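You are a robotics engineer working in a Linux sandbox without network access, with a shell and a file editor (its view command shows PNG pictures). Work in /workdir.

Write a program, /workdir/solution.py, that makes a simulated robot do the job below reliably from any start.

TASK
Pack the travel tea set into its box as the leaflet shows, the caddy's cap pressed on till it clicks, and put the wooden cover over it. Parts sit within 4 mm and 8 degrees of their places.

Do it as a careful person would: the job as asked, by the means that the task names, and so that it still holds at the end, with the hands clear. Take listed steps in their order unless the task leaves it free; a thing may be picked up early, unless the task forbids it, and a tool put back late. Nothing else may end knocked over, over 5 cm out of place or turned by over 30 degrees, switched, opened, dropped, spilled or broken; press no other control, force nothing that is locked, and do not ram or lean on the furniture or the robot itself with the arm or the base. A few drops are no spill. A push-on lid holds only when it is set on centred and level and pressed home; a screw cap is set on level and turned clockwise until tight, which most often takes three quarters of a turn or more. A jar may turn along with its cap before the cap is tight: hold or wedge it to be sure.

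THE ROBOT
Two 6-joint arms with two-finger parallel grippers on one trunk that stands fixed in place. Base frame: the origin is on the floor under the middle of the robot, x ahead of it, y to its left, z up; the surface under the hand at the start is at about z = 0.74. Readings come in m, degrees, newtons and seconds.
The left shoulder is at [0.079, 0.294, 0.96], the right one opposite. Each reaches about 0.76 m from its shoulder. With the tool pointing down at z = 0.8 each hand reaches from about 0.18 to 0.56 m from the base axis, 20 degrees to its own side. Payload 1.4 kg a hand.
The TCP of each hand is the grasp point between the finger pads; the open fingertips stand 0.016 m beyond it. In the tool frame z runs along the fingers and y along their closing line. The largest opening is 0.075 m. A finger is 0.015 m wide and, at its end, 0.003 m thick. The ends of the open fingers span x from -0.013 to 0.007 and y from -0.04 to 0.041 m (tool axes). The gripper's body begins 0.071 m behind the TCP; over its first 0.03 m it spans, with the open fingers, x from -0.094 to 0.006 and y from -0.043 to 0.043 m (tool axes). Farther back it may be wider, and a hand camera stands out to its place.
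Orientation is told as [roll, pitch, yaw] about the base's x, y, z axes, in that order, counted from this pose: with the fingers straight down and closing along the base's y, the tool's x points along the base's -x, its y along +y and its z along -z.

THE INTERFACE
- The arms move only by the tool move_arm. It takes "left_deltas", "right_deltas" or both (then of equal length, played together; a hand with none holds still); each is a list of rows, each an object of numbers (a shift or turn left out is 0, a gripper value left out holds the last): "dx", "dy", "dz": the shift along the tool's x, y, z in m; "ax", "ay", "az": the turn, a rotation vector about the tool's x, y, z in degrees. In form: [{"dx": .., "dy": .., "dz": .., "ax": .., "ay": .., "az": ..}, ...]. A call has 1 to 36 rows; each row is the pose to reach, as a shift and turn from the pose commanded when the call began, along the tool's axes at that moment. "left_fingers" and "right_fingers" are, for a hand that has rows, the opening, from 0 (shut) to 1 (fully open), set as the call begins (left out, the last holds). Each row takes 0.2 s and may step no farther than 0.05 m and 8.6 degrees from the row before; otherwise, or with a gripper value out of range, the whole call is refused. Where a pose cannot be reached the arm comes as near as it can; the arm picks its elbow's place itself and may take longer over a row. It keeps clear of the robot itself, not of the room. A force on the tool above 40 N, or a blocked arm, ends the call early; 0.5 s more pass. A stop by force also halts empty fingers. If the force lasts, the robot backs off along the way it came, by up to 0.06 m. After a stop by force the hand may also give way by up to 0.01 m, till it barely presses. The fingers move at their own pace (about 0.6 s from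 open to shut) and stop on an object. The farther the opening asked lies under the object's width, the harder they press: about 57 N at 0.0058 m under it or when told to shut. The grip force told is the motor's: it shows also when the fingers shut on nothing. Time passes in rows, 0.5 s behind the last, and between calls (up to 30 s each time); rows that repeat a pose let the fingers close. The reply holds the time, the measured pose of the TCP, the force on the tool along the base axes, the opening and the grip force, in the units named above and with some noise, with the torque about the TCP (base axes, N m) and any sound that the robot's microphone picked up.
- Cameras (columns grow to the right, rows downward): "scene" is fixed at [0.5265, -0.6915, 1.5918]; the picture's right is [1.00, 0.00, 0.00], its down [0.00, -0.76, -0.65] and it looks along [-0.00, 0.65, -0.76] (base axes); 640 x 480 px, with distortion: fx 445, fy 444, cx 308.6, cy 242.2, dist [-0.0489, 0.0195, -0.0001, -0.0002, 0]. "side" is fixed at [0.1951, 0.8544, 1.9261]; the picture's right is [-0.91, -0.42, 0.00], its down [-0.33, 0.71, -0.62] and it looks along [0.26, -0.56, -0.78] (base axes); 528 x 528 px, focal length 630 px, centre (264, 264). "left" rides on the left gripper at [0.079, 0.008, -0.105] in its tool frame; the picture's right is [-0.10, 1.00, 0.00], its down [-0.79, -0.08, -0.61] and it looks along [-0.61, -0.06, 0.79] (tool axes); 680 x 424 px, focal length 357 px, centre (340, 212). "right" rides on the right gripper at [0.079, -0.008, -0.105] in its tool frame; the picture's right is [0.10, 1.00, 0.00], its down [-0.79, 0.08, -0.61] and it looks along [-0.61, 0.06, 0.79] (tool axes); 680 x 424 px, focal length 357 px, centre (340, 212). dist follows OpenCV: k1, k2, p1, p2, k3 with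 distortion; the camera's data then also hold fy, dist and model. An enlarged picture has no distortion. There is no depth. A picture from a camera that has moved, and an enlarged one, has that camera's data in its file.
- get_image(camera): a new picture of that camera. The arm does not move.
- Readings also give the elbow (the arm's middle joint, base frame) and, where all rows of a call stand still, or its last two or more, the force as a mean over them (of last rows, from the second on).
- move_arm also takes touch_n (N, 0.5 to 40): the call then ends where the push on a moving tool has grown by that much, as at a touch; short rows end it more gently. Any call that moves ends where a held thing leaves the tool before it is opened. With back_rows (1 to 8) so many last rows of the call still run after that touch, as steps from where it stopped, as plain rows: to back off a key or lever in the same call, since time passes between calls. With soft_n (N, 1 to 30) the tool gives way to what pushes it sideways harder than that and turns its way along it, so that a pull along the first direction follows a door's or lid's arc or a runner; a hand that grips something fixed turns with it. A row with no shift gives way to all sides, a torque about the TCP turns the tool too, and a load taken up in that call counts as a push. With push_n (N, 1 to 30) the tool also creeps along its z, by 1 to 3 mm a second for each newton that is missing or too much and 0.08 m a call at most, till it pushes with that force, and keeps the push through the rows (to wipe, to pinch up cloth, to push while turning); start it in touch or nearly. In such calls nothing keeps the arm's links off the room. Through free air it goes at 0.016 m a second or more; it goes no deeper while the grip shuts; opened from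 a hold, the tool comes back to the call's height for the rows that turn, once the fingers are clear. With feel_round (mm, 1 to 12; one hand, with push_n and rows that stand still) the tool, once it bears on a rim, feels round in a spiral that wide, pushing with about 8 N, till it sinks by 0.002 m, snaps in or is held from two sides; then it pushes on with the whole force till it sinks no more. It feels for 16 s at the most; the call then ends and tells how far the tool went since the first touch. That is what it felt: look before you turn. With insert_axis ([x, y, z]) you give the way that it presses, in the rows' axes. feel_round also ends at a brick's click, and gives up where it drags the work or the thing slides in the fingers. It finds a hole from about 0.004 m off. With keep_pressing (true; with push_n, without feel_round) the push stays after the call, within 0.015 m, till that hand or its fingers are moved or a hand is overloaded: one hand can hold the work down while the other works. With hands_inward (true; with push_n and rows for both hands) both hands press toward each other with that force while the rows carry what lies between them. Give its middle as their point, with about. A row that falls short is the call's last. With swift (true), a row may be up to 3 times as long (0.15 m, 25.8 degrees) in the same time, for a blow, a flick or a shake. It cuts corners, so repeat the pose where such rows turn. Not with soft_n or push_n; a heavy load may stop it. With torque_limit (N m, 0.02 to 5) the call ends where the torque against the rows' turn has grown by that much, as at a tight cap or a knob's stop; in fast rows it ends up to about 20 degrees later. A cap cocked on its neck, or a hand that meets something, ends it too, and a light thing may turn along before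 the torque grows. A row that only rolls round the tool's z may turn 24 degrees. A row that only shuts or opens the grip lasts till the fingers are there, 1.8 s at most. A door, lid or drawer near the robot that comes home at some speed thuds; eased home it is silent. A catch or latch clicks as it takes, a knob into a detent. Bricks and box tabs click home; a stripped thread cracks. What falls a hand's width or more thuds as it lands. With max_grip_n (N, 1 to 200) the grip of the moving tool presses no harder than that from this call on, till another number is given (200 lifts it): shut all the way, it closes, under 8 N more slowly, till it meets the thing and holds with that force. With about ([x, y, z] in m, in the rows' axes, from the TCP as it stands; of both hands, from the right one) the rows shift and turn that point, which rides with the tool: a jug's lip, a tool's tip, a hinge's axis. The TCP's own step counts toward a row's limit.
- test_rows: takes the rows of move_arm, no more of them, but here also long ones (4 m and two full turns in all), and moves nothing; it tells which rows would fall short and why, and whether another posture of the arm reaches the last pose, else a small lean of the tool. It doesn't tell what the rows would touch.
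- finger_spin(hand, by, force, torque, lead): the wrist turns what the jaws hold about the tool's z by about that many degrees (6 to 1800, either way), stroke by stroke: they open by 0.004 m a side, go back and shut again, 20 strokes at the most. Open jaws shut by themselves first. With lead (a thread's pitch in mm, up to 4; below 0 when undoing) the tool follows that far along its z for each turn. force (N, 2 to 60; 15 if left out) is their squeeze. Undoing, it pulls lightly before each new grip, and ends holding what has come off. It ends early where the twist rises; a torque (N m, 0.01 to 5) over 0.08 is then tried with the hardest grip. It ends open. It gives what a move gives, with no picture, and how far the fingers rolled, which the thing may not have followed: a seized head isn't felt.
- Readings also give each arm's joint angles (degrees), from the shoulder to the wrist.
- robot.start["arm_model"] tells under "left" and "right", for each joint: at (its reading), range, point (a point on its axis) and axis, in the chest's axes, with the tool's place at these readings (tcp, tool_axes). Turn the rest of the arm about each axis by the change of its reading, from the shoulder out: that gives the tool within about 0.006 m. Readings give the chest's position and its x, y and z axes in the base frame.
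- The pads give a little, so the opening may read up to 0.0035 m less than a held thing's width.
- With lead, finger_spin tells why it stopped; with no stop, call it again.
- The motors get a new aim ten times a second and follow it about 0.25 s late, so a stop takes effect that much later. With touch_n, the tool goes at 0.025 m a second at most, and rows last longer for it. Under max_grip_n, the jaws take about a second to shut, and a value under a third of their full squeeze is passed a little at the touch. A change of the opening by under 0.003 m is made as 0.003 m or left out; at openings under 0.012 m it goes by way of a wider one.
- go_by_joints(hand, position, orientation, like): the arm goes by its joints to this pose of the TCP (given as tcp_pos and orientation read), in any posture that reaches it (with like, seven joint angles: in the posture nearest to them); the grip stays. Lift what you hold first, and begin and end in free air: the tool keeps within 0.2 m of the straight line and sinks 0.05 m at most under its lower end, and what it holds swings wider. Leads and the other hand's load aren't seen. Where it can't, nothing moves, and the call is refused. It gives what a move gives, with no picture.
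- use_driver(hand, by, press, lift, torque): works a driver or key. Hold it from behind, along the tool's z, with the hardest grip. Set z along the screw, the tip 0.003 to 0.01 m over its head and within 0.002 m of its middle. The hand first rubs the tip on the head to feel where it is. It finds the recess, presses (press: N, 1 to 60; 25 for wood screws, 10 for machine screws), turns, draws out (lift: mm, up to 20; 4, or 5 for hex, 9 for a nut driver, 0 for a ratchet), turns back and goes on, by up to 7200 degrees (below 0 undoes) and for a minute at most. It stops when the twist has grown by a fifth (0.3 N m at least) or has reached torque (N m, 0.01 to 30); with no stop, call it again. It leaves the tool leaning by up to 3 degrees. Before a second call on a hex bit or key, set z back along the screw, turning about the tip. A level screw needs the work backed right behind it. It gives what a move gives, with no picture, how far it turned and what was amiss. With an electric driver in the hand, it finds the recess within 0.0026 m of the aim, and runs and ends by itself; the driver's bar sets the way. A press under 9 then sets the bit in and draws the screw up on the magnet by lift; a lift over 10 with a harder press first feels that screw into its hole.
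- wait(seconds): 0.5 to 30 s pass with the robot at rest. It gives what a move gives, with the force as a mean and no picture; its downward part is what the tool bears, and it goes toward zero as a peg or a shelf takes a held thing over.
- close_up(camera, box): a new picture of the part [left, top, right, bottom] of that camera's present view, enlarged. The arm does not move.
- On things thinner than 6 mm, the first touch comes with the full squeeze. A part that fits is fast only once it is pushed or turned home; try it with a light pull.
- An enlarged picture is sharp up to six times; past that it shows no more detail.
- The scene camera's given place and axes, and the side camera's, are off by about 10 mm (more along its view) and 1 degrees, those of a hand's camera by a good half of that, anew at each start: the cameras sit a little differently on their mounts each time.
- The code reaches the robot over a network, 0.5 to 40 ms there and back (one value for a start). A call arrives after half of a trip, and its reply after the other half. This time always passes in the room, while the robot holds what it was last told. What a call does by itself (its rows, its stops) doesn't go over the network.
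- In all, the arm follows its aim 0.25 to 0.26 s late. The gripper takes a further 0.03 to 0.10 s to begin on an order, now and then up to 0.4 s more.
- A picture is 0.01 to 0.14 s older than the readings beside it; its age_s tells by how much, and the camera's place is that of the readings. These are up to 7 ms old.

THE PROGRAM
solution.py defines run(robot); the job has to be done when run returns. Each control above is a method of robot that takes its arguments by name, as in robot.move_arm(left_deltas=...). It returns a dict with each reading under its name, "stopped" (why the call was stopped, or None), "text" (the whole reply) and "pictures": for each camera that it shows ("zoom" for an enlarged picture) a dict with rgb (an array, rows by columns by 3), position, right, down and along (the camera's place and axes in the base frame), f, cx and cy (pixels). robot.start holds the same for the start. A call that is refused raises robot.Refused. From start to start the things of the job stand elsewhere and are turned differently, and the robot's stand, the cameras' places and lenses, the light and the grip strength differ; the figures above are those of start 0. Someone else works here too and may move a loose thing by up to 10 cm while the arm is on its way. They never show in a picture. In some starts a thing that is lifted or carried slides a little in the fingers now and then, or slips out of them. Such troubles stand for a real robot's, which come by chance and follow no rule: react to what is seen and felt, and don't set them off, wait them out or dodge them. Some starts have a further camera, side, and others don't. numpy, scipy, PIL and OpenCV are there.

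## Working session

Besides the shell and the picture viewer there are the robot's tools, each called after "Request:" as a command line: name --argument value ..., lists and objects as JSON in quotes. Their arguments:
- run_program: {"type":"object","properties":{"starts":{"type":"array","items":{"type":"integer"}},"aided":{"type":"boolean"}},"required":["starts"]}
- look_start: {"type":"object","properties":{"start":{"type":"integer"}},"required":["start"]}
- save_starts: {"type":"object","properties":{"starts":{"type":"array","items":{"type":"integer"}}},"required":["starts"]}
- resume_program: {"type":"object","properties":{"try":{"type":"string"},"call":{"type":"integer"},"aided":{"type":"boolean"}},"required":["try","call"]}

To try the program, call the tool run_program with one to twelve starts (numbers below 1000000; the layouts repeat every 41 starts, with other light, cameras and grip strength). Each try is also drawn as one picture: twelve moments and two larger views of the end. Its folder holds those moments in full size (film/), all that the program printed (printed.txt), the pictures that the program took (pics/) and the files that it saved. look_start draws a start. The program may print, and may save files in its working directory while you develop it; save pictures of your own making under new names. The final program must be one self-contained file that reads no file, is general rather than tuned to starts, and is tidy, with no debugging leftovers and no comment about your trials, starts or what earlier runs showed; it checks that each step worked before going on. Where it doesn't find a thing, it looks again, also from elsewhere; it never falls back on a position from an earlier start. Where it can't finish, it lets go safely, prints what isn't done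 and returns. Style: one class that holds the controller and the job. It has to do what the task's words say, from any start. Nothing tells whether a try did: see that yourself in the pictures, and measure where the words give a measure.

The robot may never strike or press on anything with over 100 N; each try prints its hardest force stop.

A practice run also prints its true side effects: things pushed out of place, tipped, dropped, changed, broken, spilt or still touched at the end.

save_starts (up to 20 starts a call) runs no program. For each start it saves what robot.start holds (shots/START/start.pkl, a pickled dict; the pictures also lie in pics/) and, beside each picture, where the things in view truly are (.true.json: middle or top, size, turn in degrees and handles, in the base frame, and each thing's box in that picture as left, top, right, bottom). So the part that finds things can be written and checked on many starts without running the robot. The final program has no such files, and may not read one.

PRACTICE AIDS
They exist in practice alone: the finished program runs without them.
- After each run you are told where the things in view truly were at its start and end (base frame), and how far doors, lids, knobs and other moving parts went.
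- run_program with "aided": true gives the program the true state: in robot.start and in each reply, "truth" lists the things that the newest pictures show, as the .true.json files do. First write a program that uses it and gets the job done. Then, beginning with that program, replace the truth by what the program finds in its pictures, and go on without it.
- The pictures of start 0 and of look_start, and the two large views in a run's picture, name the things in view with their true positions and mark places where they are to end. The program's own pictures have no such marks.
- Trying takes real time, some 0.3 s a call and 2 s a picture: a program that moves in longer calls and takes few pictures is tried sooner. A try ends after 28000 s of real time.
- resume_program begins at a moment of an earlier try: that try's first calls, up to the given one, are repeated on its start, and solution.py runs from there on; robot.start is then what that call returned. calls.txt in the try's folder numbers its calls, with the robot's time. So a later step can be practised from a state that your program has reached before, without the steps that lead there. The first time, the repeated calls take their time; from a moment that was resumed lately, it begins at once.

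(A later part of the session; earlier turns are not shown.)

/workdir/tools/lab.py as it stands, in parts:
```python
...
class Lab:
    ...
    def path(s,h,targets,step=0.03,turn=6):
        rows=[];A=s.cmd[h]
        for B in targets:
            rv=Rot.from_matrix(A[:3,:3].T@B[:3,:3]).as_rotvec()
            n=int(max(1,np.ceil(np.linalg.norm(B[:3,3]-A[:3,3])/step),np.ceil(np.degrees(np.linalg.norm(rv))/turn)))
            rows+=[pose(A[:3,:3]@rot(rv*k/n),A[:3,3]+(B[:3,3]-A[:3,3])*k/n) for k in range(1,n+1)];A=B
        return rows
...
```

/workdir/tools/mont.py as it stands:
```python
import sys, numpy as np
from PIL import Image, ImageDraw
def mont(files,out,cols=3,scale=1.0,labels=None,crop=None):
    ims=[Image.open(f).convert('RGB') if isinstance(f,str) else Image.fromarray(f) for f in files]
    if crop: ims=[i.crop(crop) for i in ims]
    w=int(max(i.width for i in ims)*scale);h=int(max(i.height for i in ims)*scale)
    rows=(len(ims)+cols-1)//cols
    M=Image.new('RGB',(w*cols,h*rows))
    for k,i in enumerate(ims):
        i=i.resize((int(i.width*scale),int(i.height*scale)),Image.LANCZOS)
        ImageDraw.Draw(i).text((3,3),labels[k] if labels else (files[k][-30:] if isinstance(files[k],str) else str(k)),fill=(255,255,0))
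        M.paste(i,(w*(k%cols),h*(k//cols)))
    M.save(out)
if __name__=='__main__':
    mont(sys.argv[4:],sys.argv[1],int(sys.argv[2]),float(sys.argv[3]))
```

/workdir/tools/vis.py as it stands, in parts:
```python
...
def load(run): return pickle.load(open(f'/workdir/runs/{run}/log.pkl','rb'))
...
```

View /workdir/view/m.png

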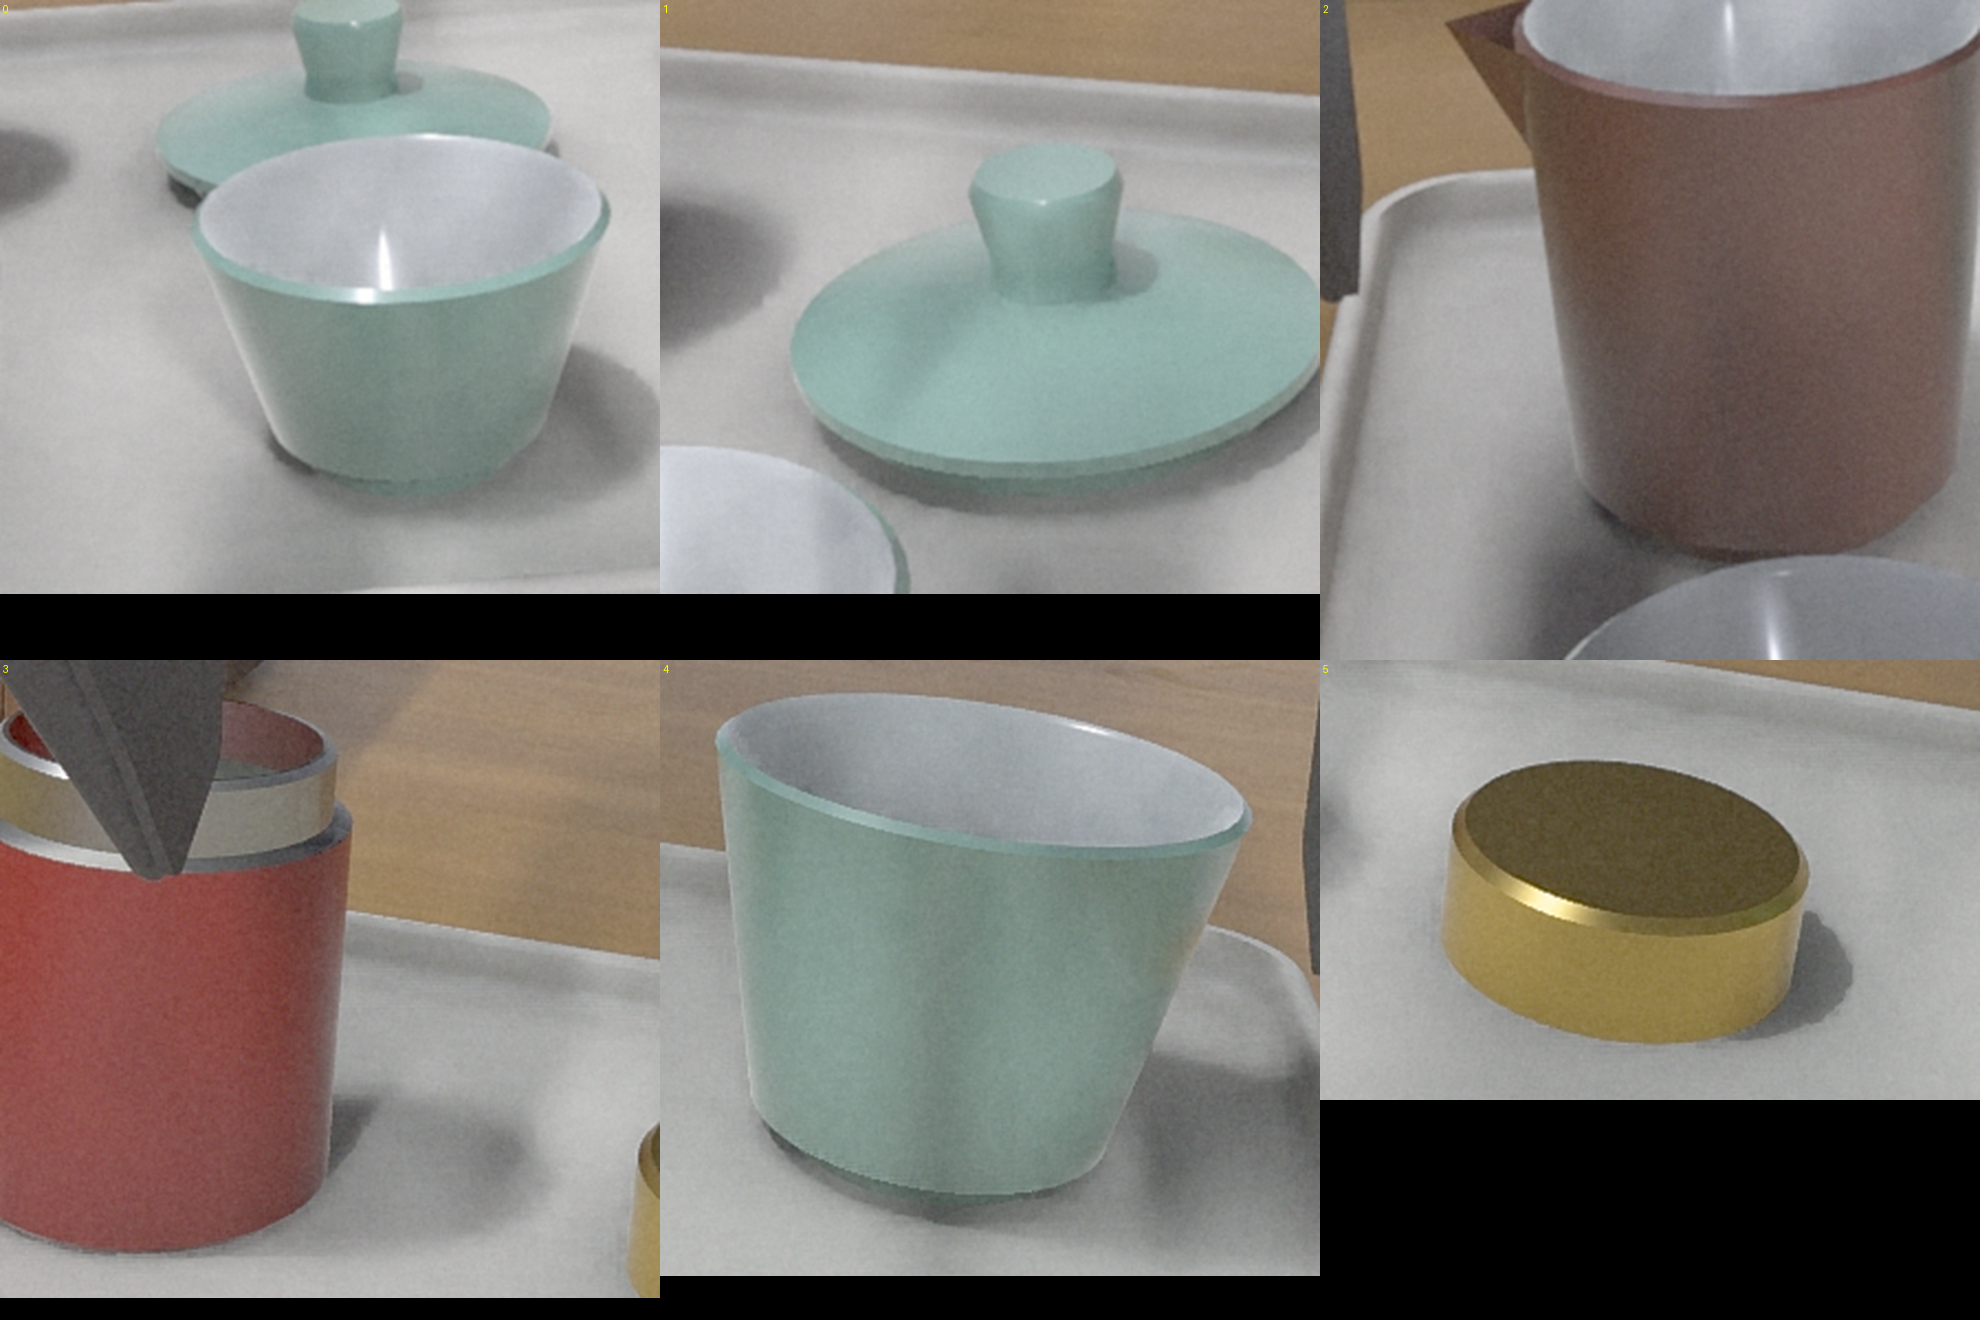

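```bash
cd /workdir && python3 - <<'E'
import sys; sys.path.insert(0,'tools')
from vis import *
from mont import mont
def br(a): return (255*np.clip(a/140.,0,1)**0.7).astype(np.uint8)
def grid(a,s=2):
    a=cv2.resize(br(a),None,fx=s,fy=s,interpolation=cv2.INTER_CUBIC)
    for x in range(0,680,50):
        for y in range(0,424,50): cv2.drawMarker(a,(x*s,y*s),(255,0,0),cv2.MARKER_CROSS,7)
    return a
D=load('006_start23');E=[e for e in D['log'] if e['tag']=='grip']
D5=load('005_start14');E5=[e for e in D5['log'] if e['cam']=='right']
mont([grid(E[0]['pic']['rgb']),grid(E5[15]['pic']['rgb'])],'view/m.png',1)
mont([cv2.resize(br(e['pic']['rgb'][::-1,::-1][20:200,170:420].copy()),None,fx=4,fy=4,interpolation=cv2.INTER_CUBIC) for e in E],'view/m2.png',2)
E
```

```text
(no output)
```

View /workdir/view/m.png

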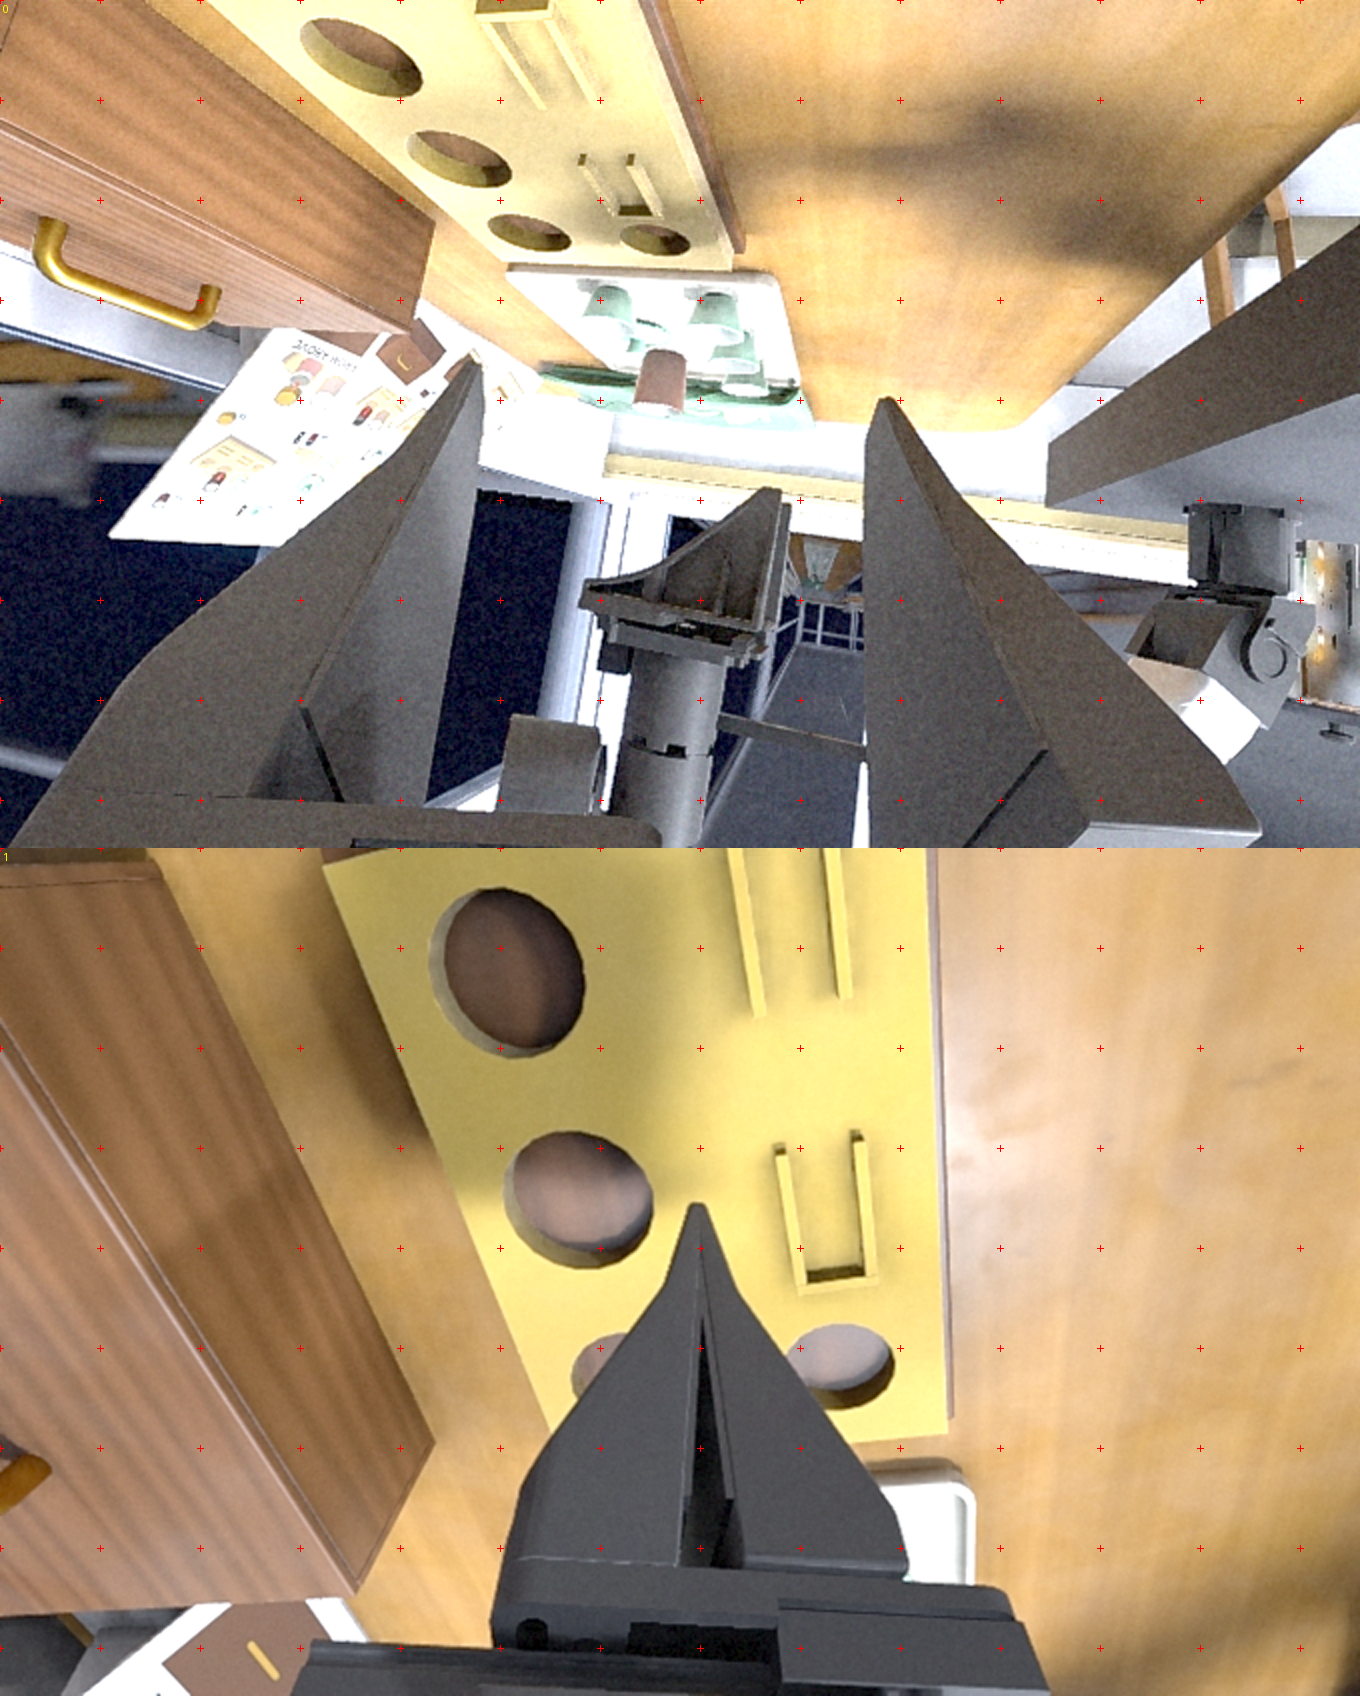

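View /workdir/view/m2.png

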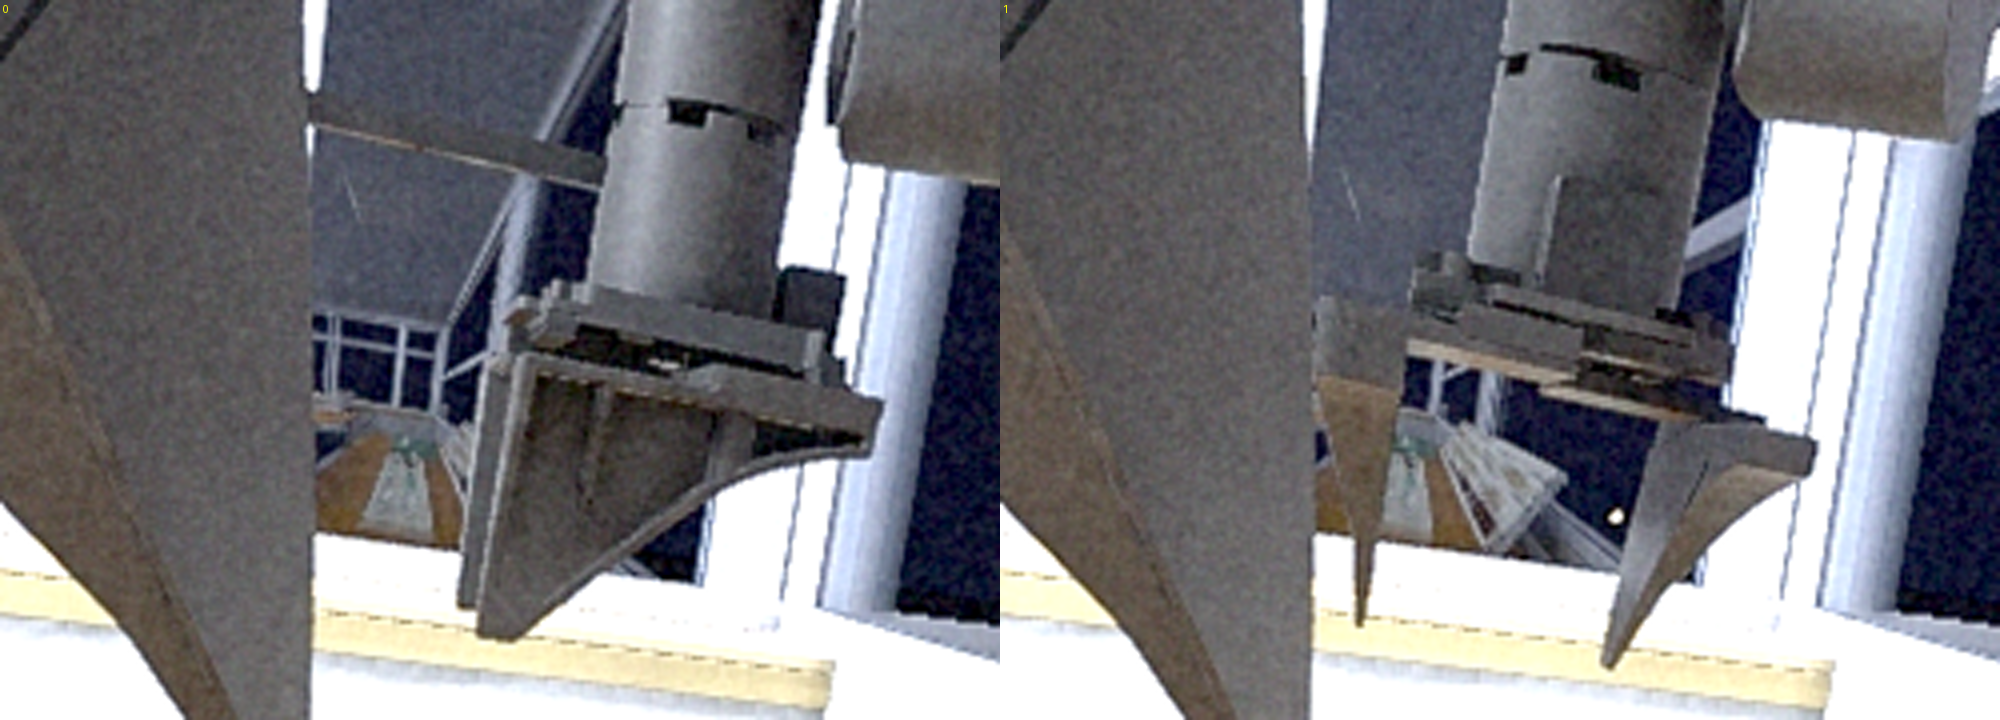

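```bash
cd /workdir && ls -la && ls tools runs view | head -120 && cat tools/kin.py tools/lab.py tools/vis.py
```

```text
total 240
drwxr-xr-x  8 agent agent   4096 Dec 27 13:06 .
drwxr-xr-x 22 root  root    4096 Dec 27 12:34 ..
-rw-r--r--  1 agent agent 201415 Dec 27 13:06 boxfit.pkl
drwxr-xr-x  2 agent agent   4096 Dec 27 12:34 pics
drwxr-xr-x  8 agent agent   4096 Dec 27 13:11 runs
drwxr-xr-x 42 agent agent   4096 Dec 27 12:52 shots
-rw-r--r--  1 agent agent   6479 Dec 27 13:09 solution.py
drwxr-xr-x  3 agent agent   4096 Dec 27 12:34 start0
drwxr-xr-x  2 agent agent   4096 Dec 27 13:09 tools
drwxr-xr-x  2 agent agent   4096 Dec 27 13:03 view
runs:
003_start3
004_start3
005_start14
005_start2
006_start12
006_start23

tools:
armfit.py
armfit2.py
boxfit.py
kin.py
lab.py
mont.py
p1.py
p2.py
vis.py

view:
m.png
m2.png
import numpy as np, pickle
from scipy.spatial.transform import Rotation as Rot
from scipy.optimize import least_squares
R0=np.diag([-1.,1,-1])
def rot(v): return Rot.from_rotvec(v).as_matrix()
def pose(R,p):
    T=np.eye(4);T[:3,:3]=R;T[:3,3]=p;return T
def aim(p,tilt,az,roll=0):
    return pose(rot([0,0,np.radians(az)])@rot([0,-np.radians(tilt),0])@R0@rot([0,0,np.radians(roll)]),p)
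def from_reading(r,h):
    return pose(Rot.from_euler('xyz',r[h+'_orientation'],degrees=True).as_matrix()@R0,r[h+'_tcp_pos'])
J=[0,1,3,4,5,6]
class Arm:
    def __init__(s,start,h):
        m=start['arm_model'][h]; c=np.array(start['chest position'])
        s.at=np.radians(m['at'])[J]; s.pt=np.array(m['point'])[J]+c; s.ax=np.array(m['axis'])[J]; s.ax/=np.linalg.norm(s.ax,axis=1)[:,None]
        s.rng=np.radians(m['range'])[J]; A=np.array(m['tool_axes']).T; u,_,v=np.linalg.svd(A)
        s.T=pose(u@v,np.array(m['tcp'])+c)
    def chain(s,q):
        T=np.eye(4);P=[];A=[];Ts=[]
        for i in range(6):
            P.append(T[:3,:3]@s.pt[i]+T[:3,3]);A.append(T[:3,:3]@s.ax[i])
            R=rot(s.ax[i]*(q[i]-s.at[i])); T=T@pose(R,s.pt[i]-R@s.pt[i]);Ts.append(T)
        return T@s.T,np.array(P),np.array(A),Ts
    def fk(s,q): return s.chain(q)[0]
    def ik(s,T,q0=None):
        q=s.at.copy() if q0 is None else np.array(q0,float)
        for it in range(100):
            F,P,A,_=s.chain(q)
            e=np.r_[T[:3,3]-F[:3,3],0.3*Rot.from_matrix(T[:3,:3]@F[:3,:3].T).as_rotvec()]
            if np.linalg.norm(e)<1e-6:break
            Jm=np.r_[np.cross(A,F[:3,3]-P).T,0.3*A.T]
            d=np.linalg.solve(Jm.T@Jm+(1e-6+0.05*e@e)*np.eye(6),Jm.T@e); d*=min(1,0.3/np.abs(d).max())
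            q=np.clip(q+d,s.rng[:,0],s.rng[:,1])
        return q,np.linalg.norm(e)
import cv2, time
class Lab:
    def __init__(s,robot):
        s.r=robot; s.st=robot.start; s.last=robot.start; s.log=[]
        s.arm={h:Arm(s.st,h) for h in ('left','right')}
        s.cmd={h:from_reading(s.st,h) for h in ('left','right')}
        s.truth={}
        for t in s.st.get('truth',[]): s.truth.setdefault(t['name'],[]).append(t)
    def path(s,h,targets,step=0.03,turn=6):
        rows=[];A=s.cmd[h]
        for B in targets:
            rv=Rot.from_matrix(A[:3,:3].T@B[:3,:3]).as_rotvec()
            n=int(max(1,np.ceil(np.linalg.norm(B[:3,3]-A[:3,3])/step),np.ceil(np.degrees(np.linalg.norm(rv))/turn)))
            rows+=[pose(A[:3,:3]@rot(rv*k/n),A[:3,3]+(B[:3,3]-A[:3,3])*k/n) for k in range(1,n+1)];A=B
        return rows
    def move(s,h,*targets,step=0.03,turn=6,hold=0,fingers=None,**kw):
        P=s.path(h,targets,step,turn); P+=[P[-1]]*hold
        while P:
            part,P=P[:36],P[36:];rows=[]
            for T in part:
                D=np.linalg.inv(s.cmd[h])@T; rv=np.degrees(Rot.from_matrix(D[:3,:3]).as_rotvec())
                rows.append(dict(zip(('dx','dy','dz','ax','ay','az'),map(float,np.r_[D[:3,3],rv]))))
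            a={h+'_deltas':rows}
            if fingers is not None:a[h+'_fingers']=fingers
            r=s.r.move_arm(**a,**kw); s.last=r; s.cmd[h]=part[-1]
            if r['stopped']:
                print('STOP',r['stopped']); s.cmd[h]=from_reading(r,h); break
        return r
    def shot(s,cam,box=None,tag=''):
        r=s.r.get_image(camera=cam) if box is None else s.r.close_up(camera=cam,box=[float(b) for b in box])
        p=r['pictures'][cam if box is None else 'zoom']
        s.log.append(dict(cam=cam,zoom=box is not None,tag=tag,pic=p,read={k:v for k,v in s.last.items() if k not in('pictures','text','truth')},cmd={k:v.copy() for k,v in s.cmd.items()},truth=r.get('truth')))
        return p
    def zoom(s,cam,P,size,tag=''):
        c=s.st['pictures'][cam]; d=np.array(P)-c['position']; z=d@c['along']
        u=c['cx']+c['f']*(d@c['right'])/z; v=c['cy']+c['f']*(d@c['down'])/z; H,W=c['rgb'].shape[:2]
        h=max(c['f']*size/z/2,H/12); w=h*W/H
        u=np.clip(u,w,W-w);v=np.clip(v,h,H-h)
        return s.shot(cam,[u-w,v-h,u+w,v+h],tag)
    def save(s):
        pickle.dump(dict(start=s.st,log=s.log),open('log.pkl','wb'))
import numpy as np, cv2, pickle, sys
sys.path.insert(0,'/workdir/tools')
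from kin import *
from PIL import Image
np.set_printoptions(precision=4,suppress=True,linewidth=170)
def campose(p):
    R=np.array([p['right'],p['down'],p['along']]).T;u,_,v=np.linalg.svd(R);return pose(u@v,p['position'])
def undist(p):
    if 'dist' in p and np.any(p['dist']):
        K=np.array([[p['f'],0,p['cx']],[0,p.get('fy',p['f']),p['cy']],[0,0,1]]);K2=K.copy();K2[1,1]=p['f']
        return cv2.undistort(p['rgb'],K,np.array(p['dist'],float),None,K2)
    return p['rgb']
def proj(p,C,P):
    Q=(np.atleast_2d(P)-C[:3,3])@C[:3,:3]
    return Q[:,:2]/np.maximum(Q[:,2:],1e-3)*p['f']+[p['cx']-.5,p['cy']-.5]
def unproj(p,C,uv,z):
    uv=np.atleast_2d(uv).astype(float)
    d=np.c_[(uv-[p['cx']-.5,p['cy']-.5])/p['f'],np.ones(len(uv))]@C[:3,:3].T
    return C[:3,3]+d*((z-C[2,3])/d[:,2])[:,None]
def twist(x,c=np.zeros(3)):
    R=rot(x[3:6]);return pose(R,c+x[:3]-R@c)
def tf(T,P): return P@T[:3,:3].T+T[:3,3]
def load(run): return pickle.load(open(f'/workdir/runs/{run}/log.pkl','rb'))
def draw(img,uv,col=(255,0,0),s=2,base=None):
    im=cv2.resize(img,None,fx=s,fy=s,interpolation=cv2.INTER_CUBIC) if base is None else base
    for u,v in uv:
        if abs(u)<5000 and abs(v)<5000: cv2.circle(im,(int(((u+.5)*s-.5)*16),int(((v+.5)*s-.5)*16)),12,col,-1,cv2.LINE_AA,4)
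    return im
def feats(rgb,blur=0.6):
    f=cv2.GaussianBlur(rgb.astype(np.float32),(0,0),blur); f=np.log(f+20)
    return np.dstack([f.mean(2),2*(f[...,1]-f[...,0]),1.4*(f[...,1]-f[...,2])])
def samp(F,uv):
    sh=uv.shape[:-1]; m=uv.reshape(sh[0],-1,2).astype(np.float32)
    return cv2.remap(F,m[...,0],m[...,1],cv2.INTER_CUBIC,borderMode=cv2.BORDER_REPLICATE).reshape(sh+(-1,))
def measure(F,uv,n,L,floor=0.02,W=None):
    s=np.arange(-L-1,L+1.01,0.5); t=np.c_[-n[:,1],n[:,0]]
    pr=sum(samp(F,uv[:,None]+s[None,:,None]*n[:,None]+k*t[:,None]) for k in(-1,0,1))/3
    g=pr[:,2:]-pr[:,:-2]; s=s[1:-1]
    m=np.linalg.norm(g,axis=2)
    if W is not None:
        sg=np.abs(W).sum(1)>0; m[sg]=np.einsum('nsc,nc->ns',g[sg],W[sg])
    pk=(m[:,1:-1]>=m[:,:-2])&(m[:,1:-1]>m[:,2:])&(m[:,1:-1]>floor)
    sc=np.where(pk,np.sqrt(np.maximum(m[:,1:-1],0))*np.exp(-0.5*(s[1:-1]/(0.6*L))**2),0)
    k=sc.argmax(1)+1;i=np.arange(len(uv));a,b,c=m[i,k-1],m[i,k],m[i,k+1]
    off=s[k]+0.25*(a-c)/np.minimum(a-2*b+c,-1e-9)
    ok=sc.max(1)>0
    return np.where(ok,off,0),np.where(ok,b,0)
def seg(a,b,n):
    a=np.array(a,float);b=np.array(b,float);t=(np.arange(n)+.5)/n
    return a+t[:,None]*(b-a),np.tile((b-a)/np.linalg.norm(b-a),(n,1))
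def ring(c,r,z,n=40):
    a=(np.arange(n)+.5)*2*np.pi/n
    return np.c_[c[0]+r*np.cos(a),c[1]+r*np.sin(a),np.full(n,z)],np.c_[-np.sin(a),np.cos(a),np.zeros(n)]
def cat(L): return [np.concatenate(x) for x in zip(*L)]
def normals(p,C,P,T):
    uv=proj(p,C,P);t=proj(p,C,P+1e-4*T)-uv;t/=np.linalg.norm(t,axis=1)[:,None]+1e-12
    return uv,np.c_[-t[:,1],t[:,0]]
```

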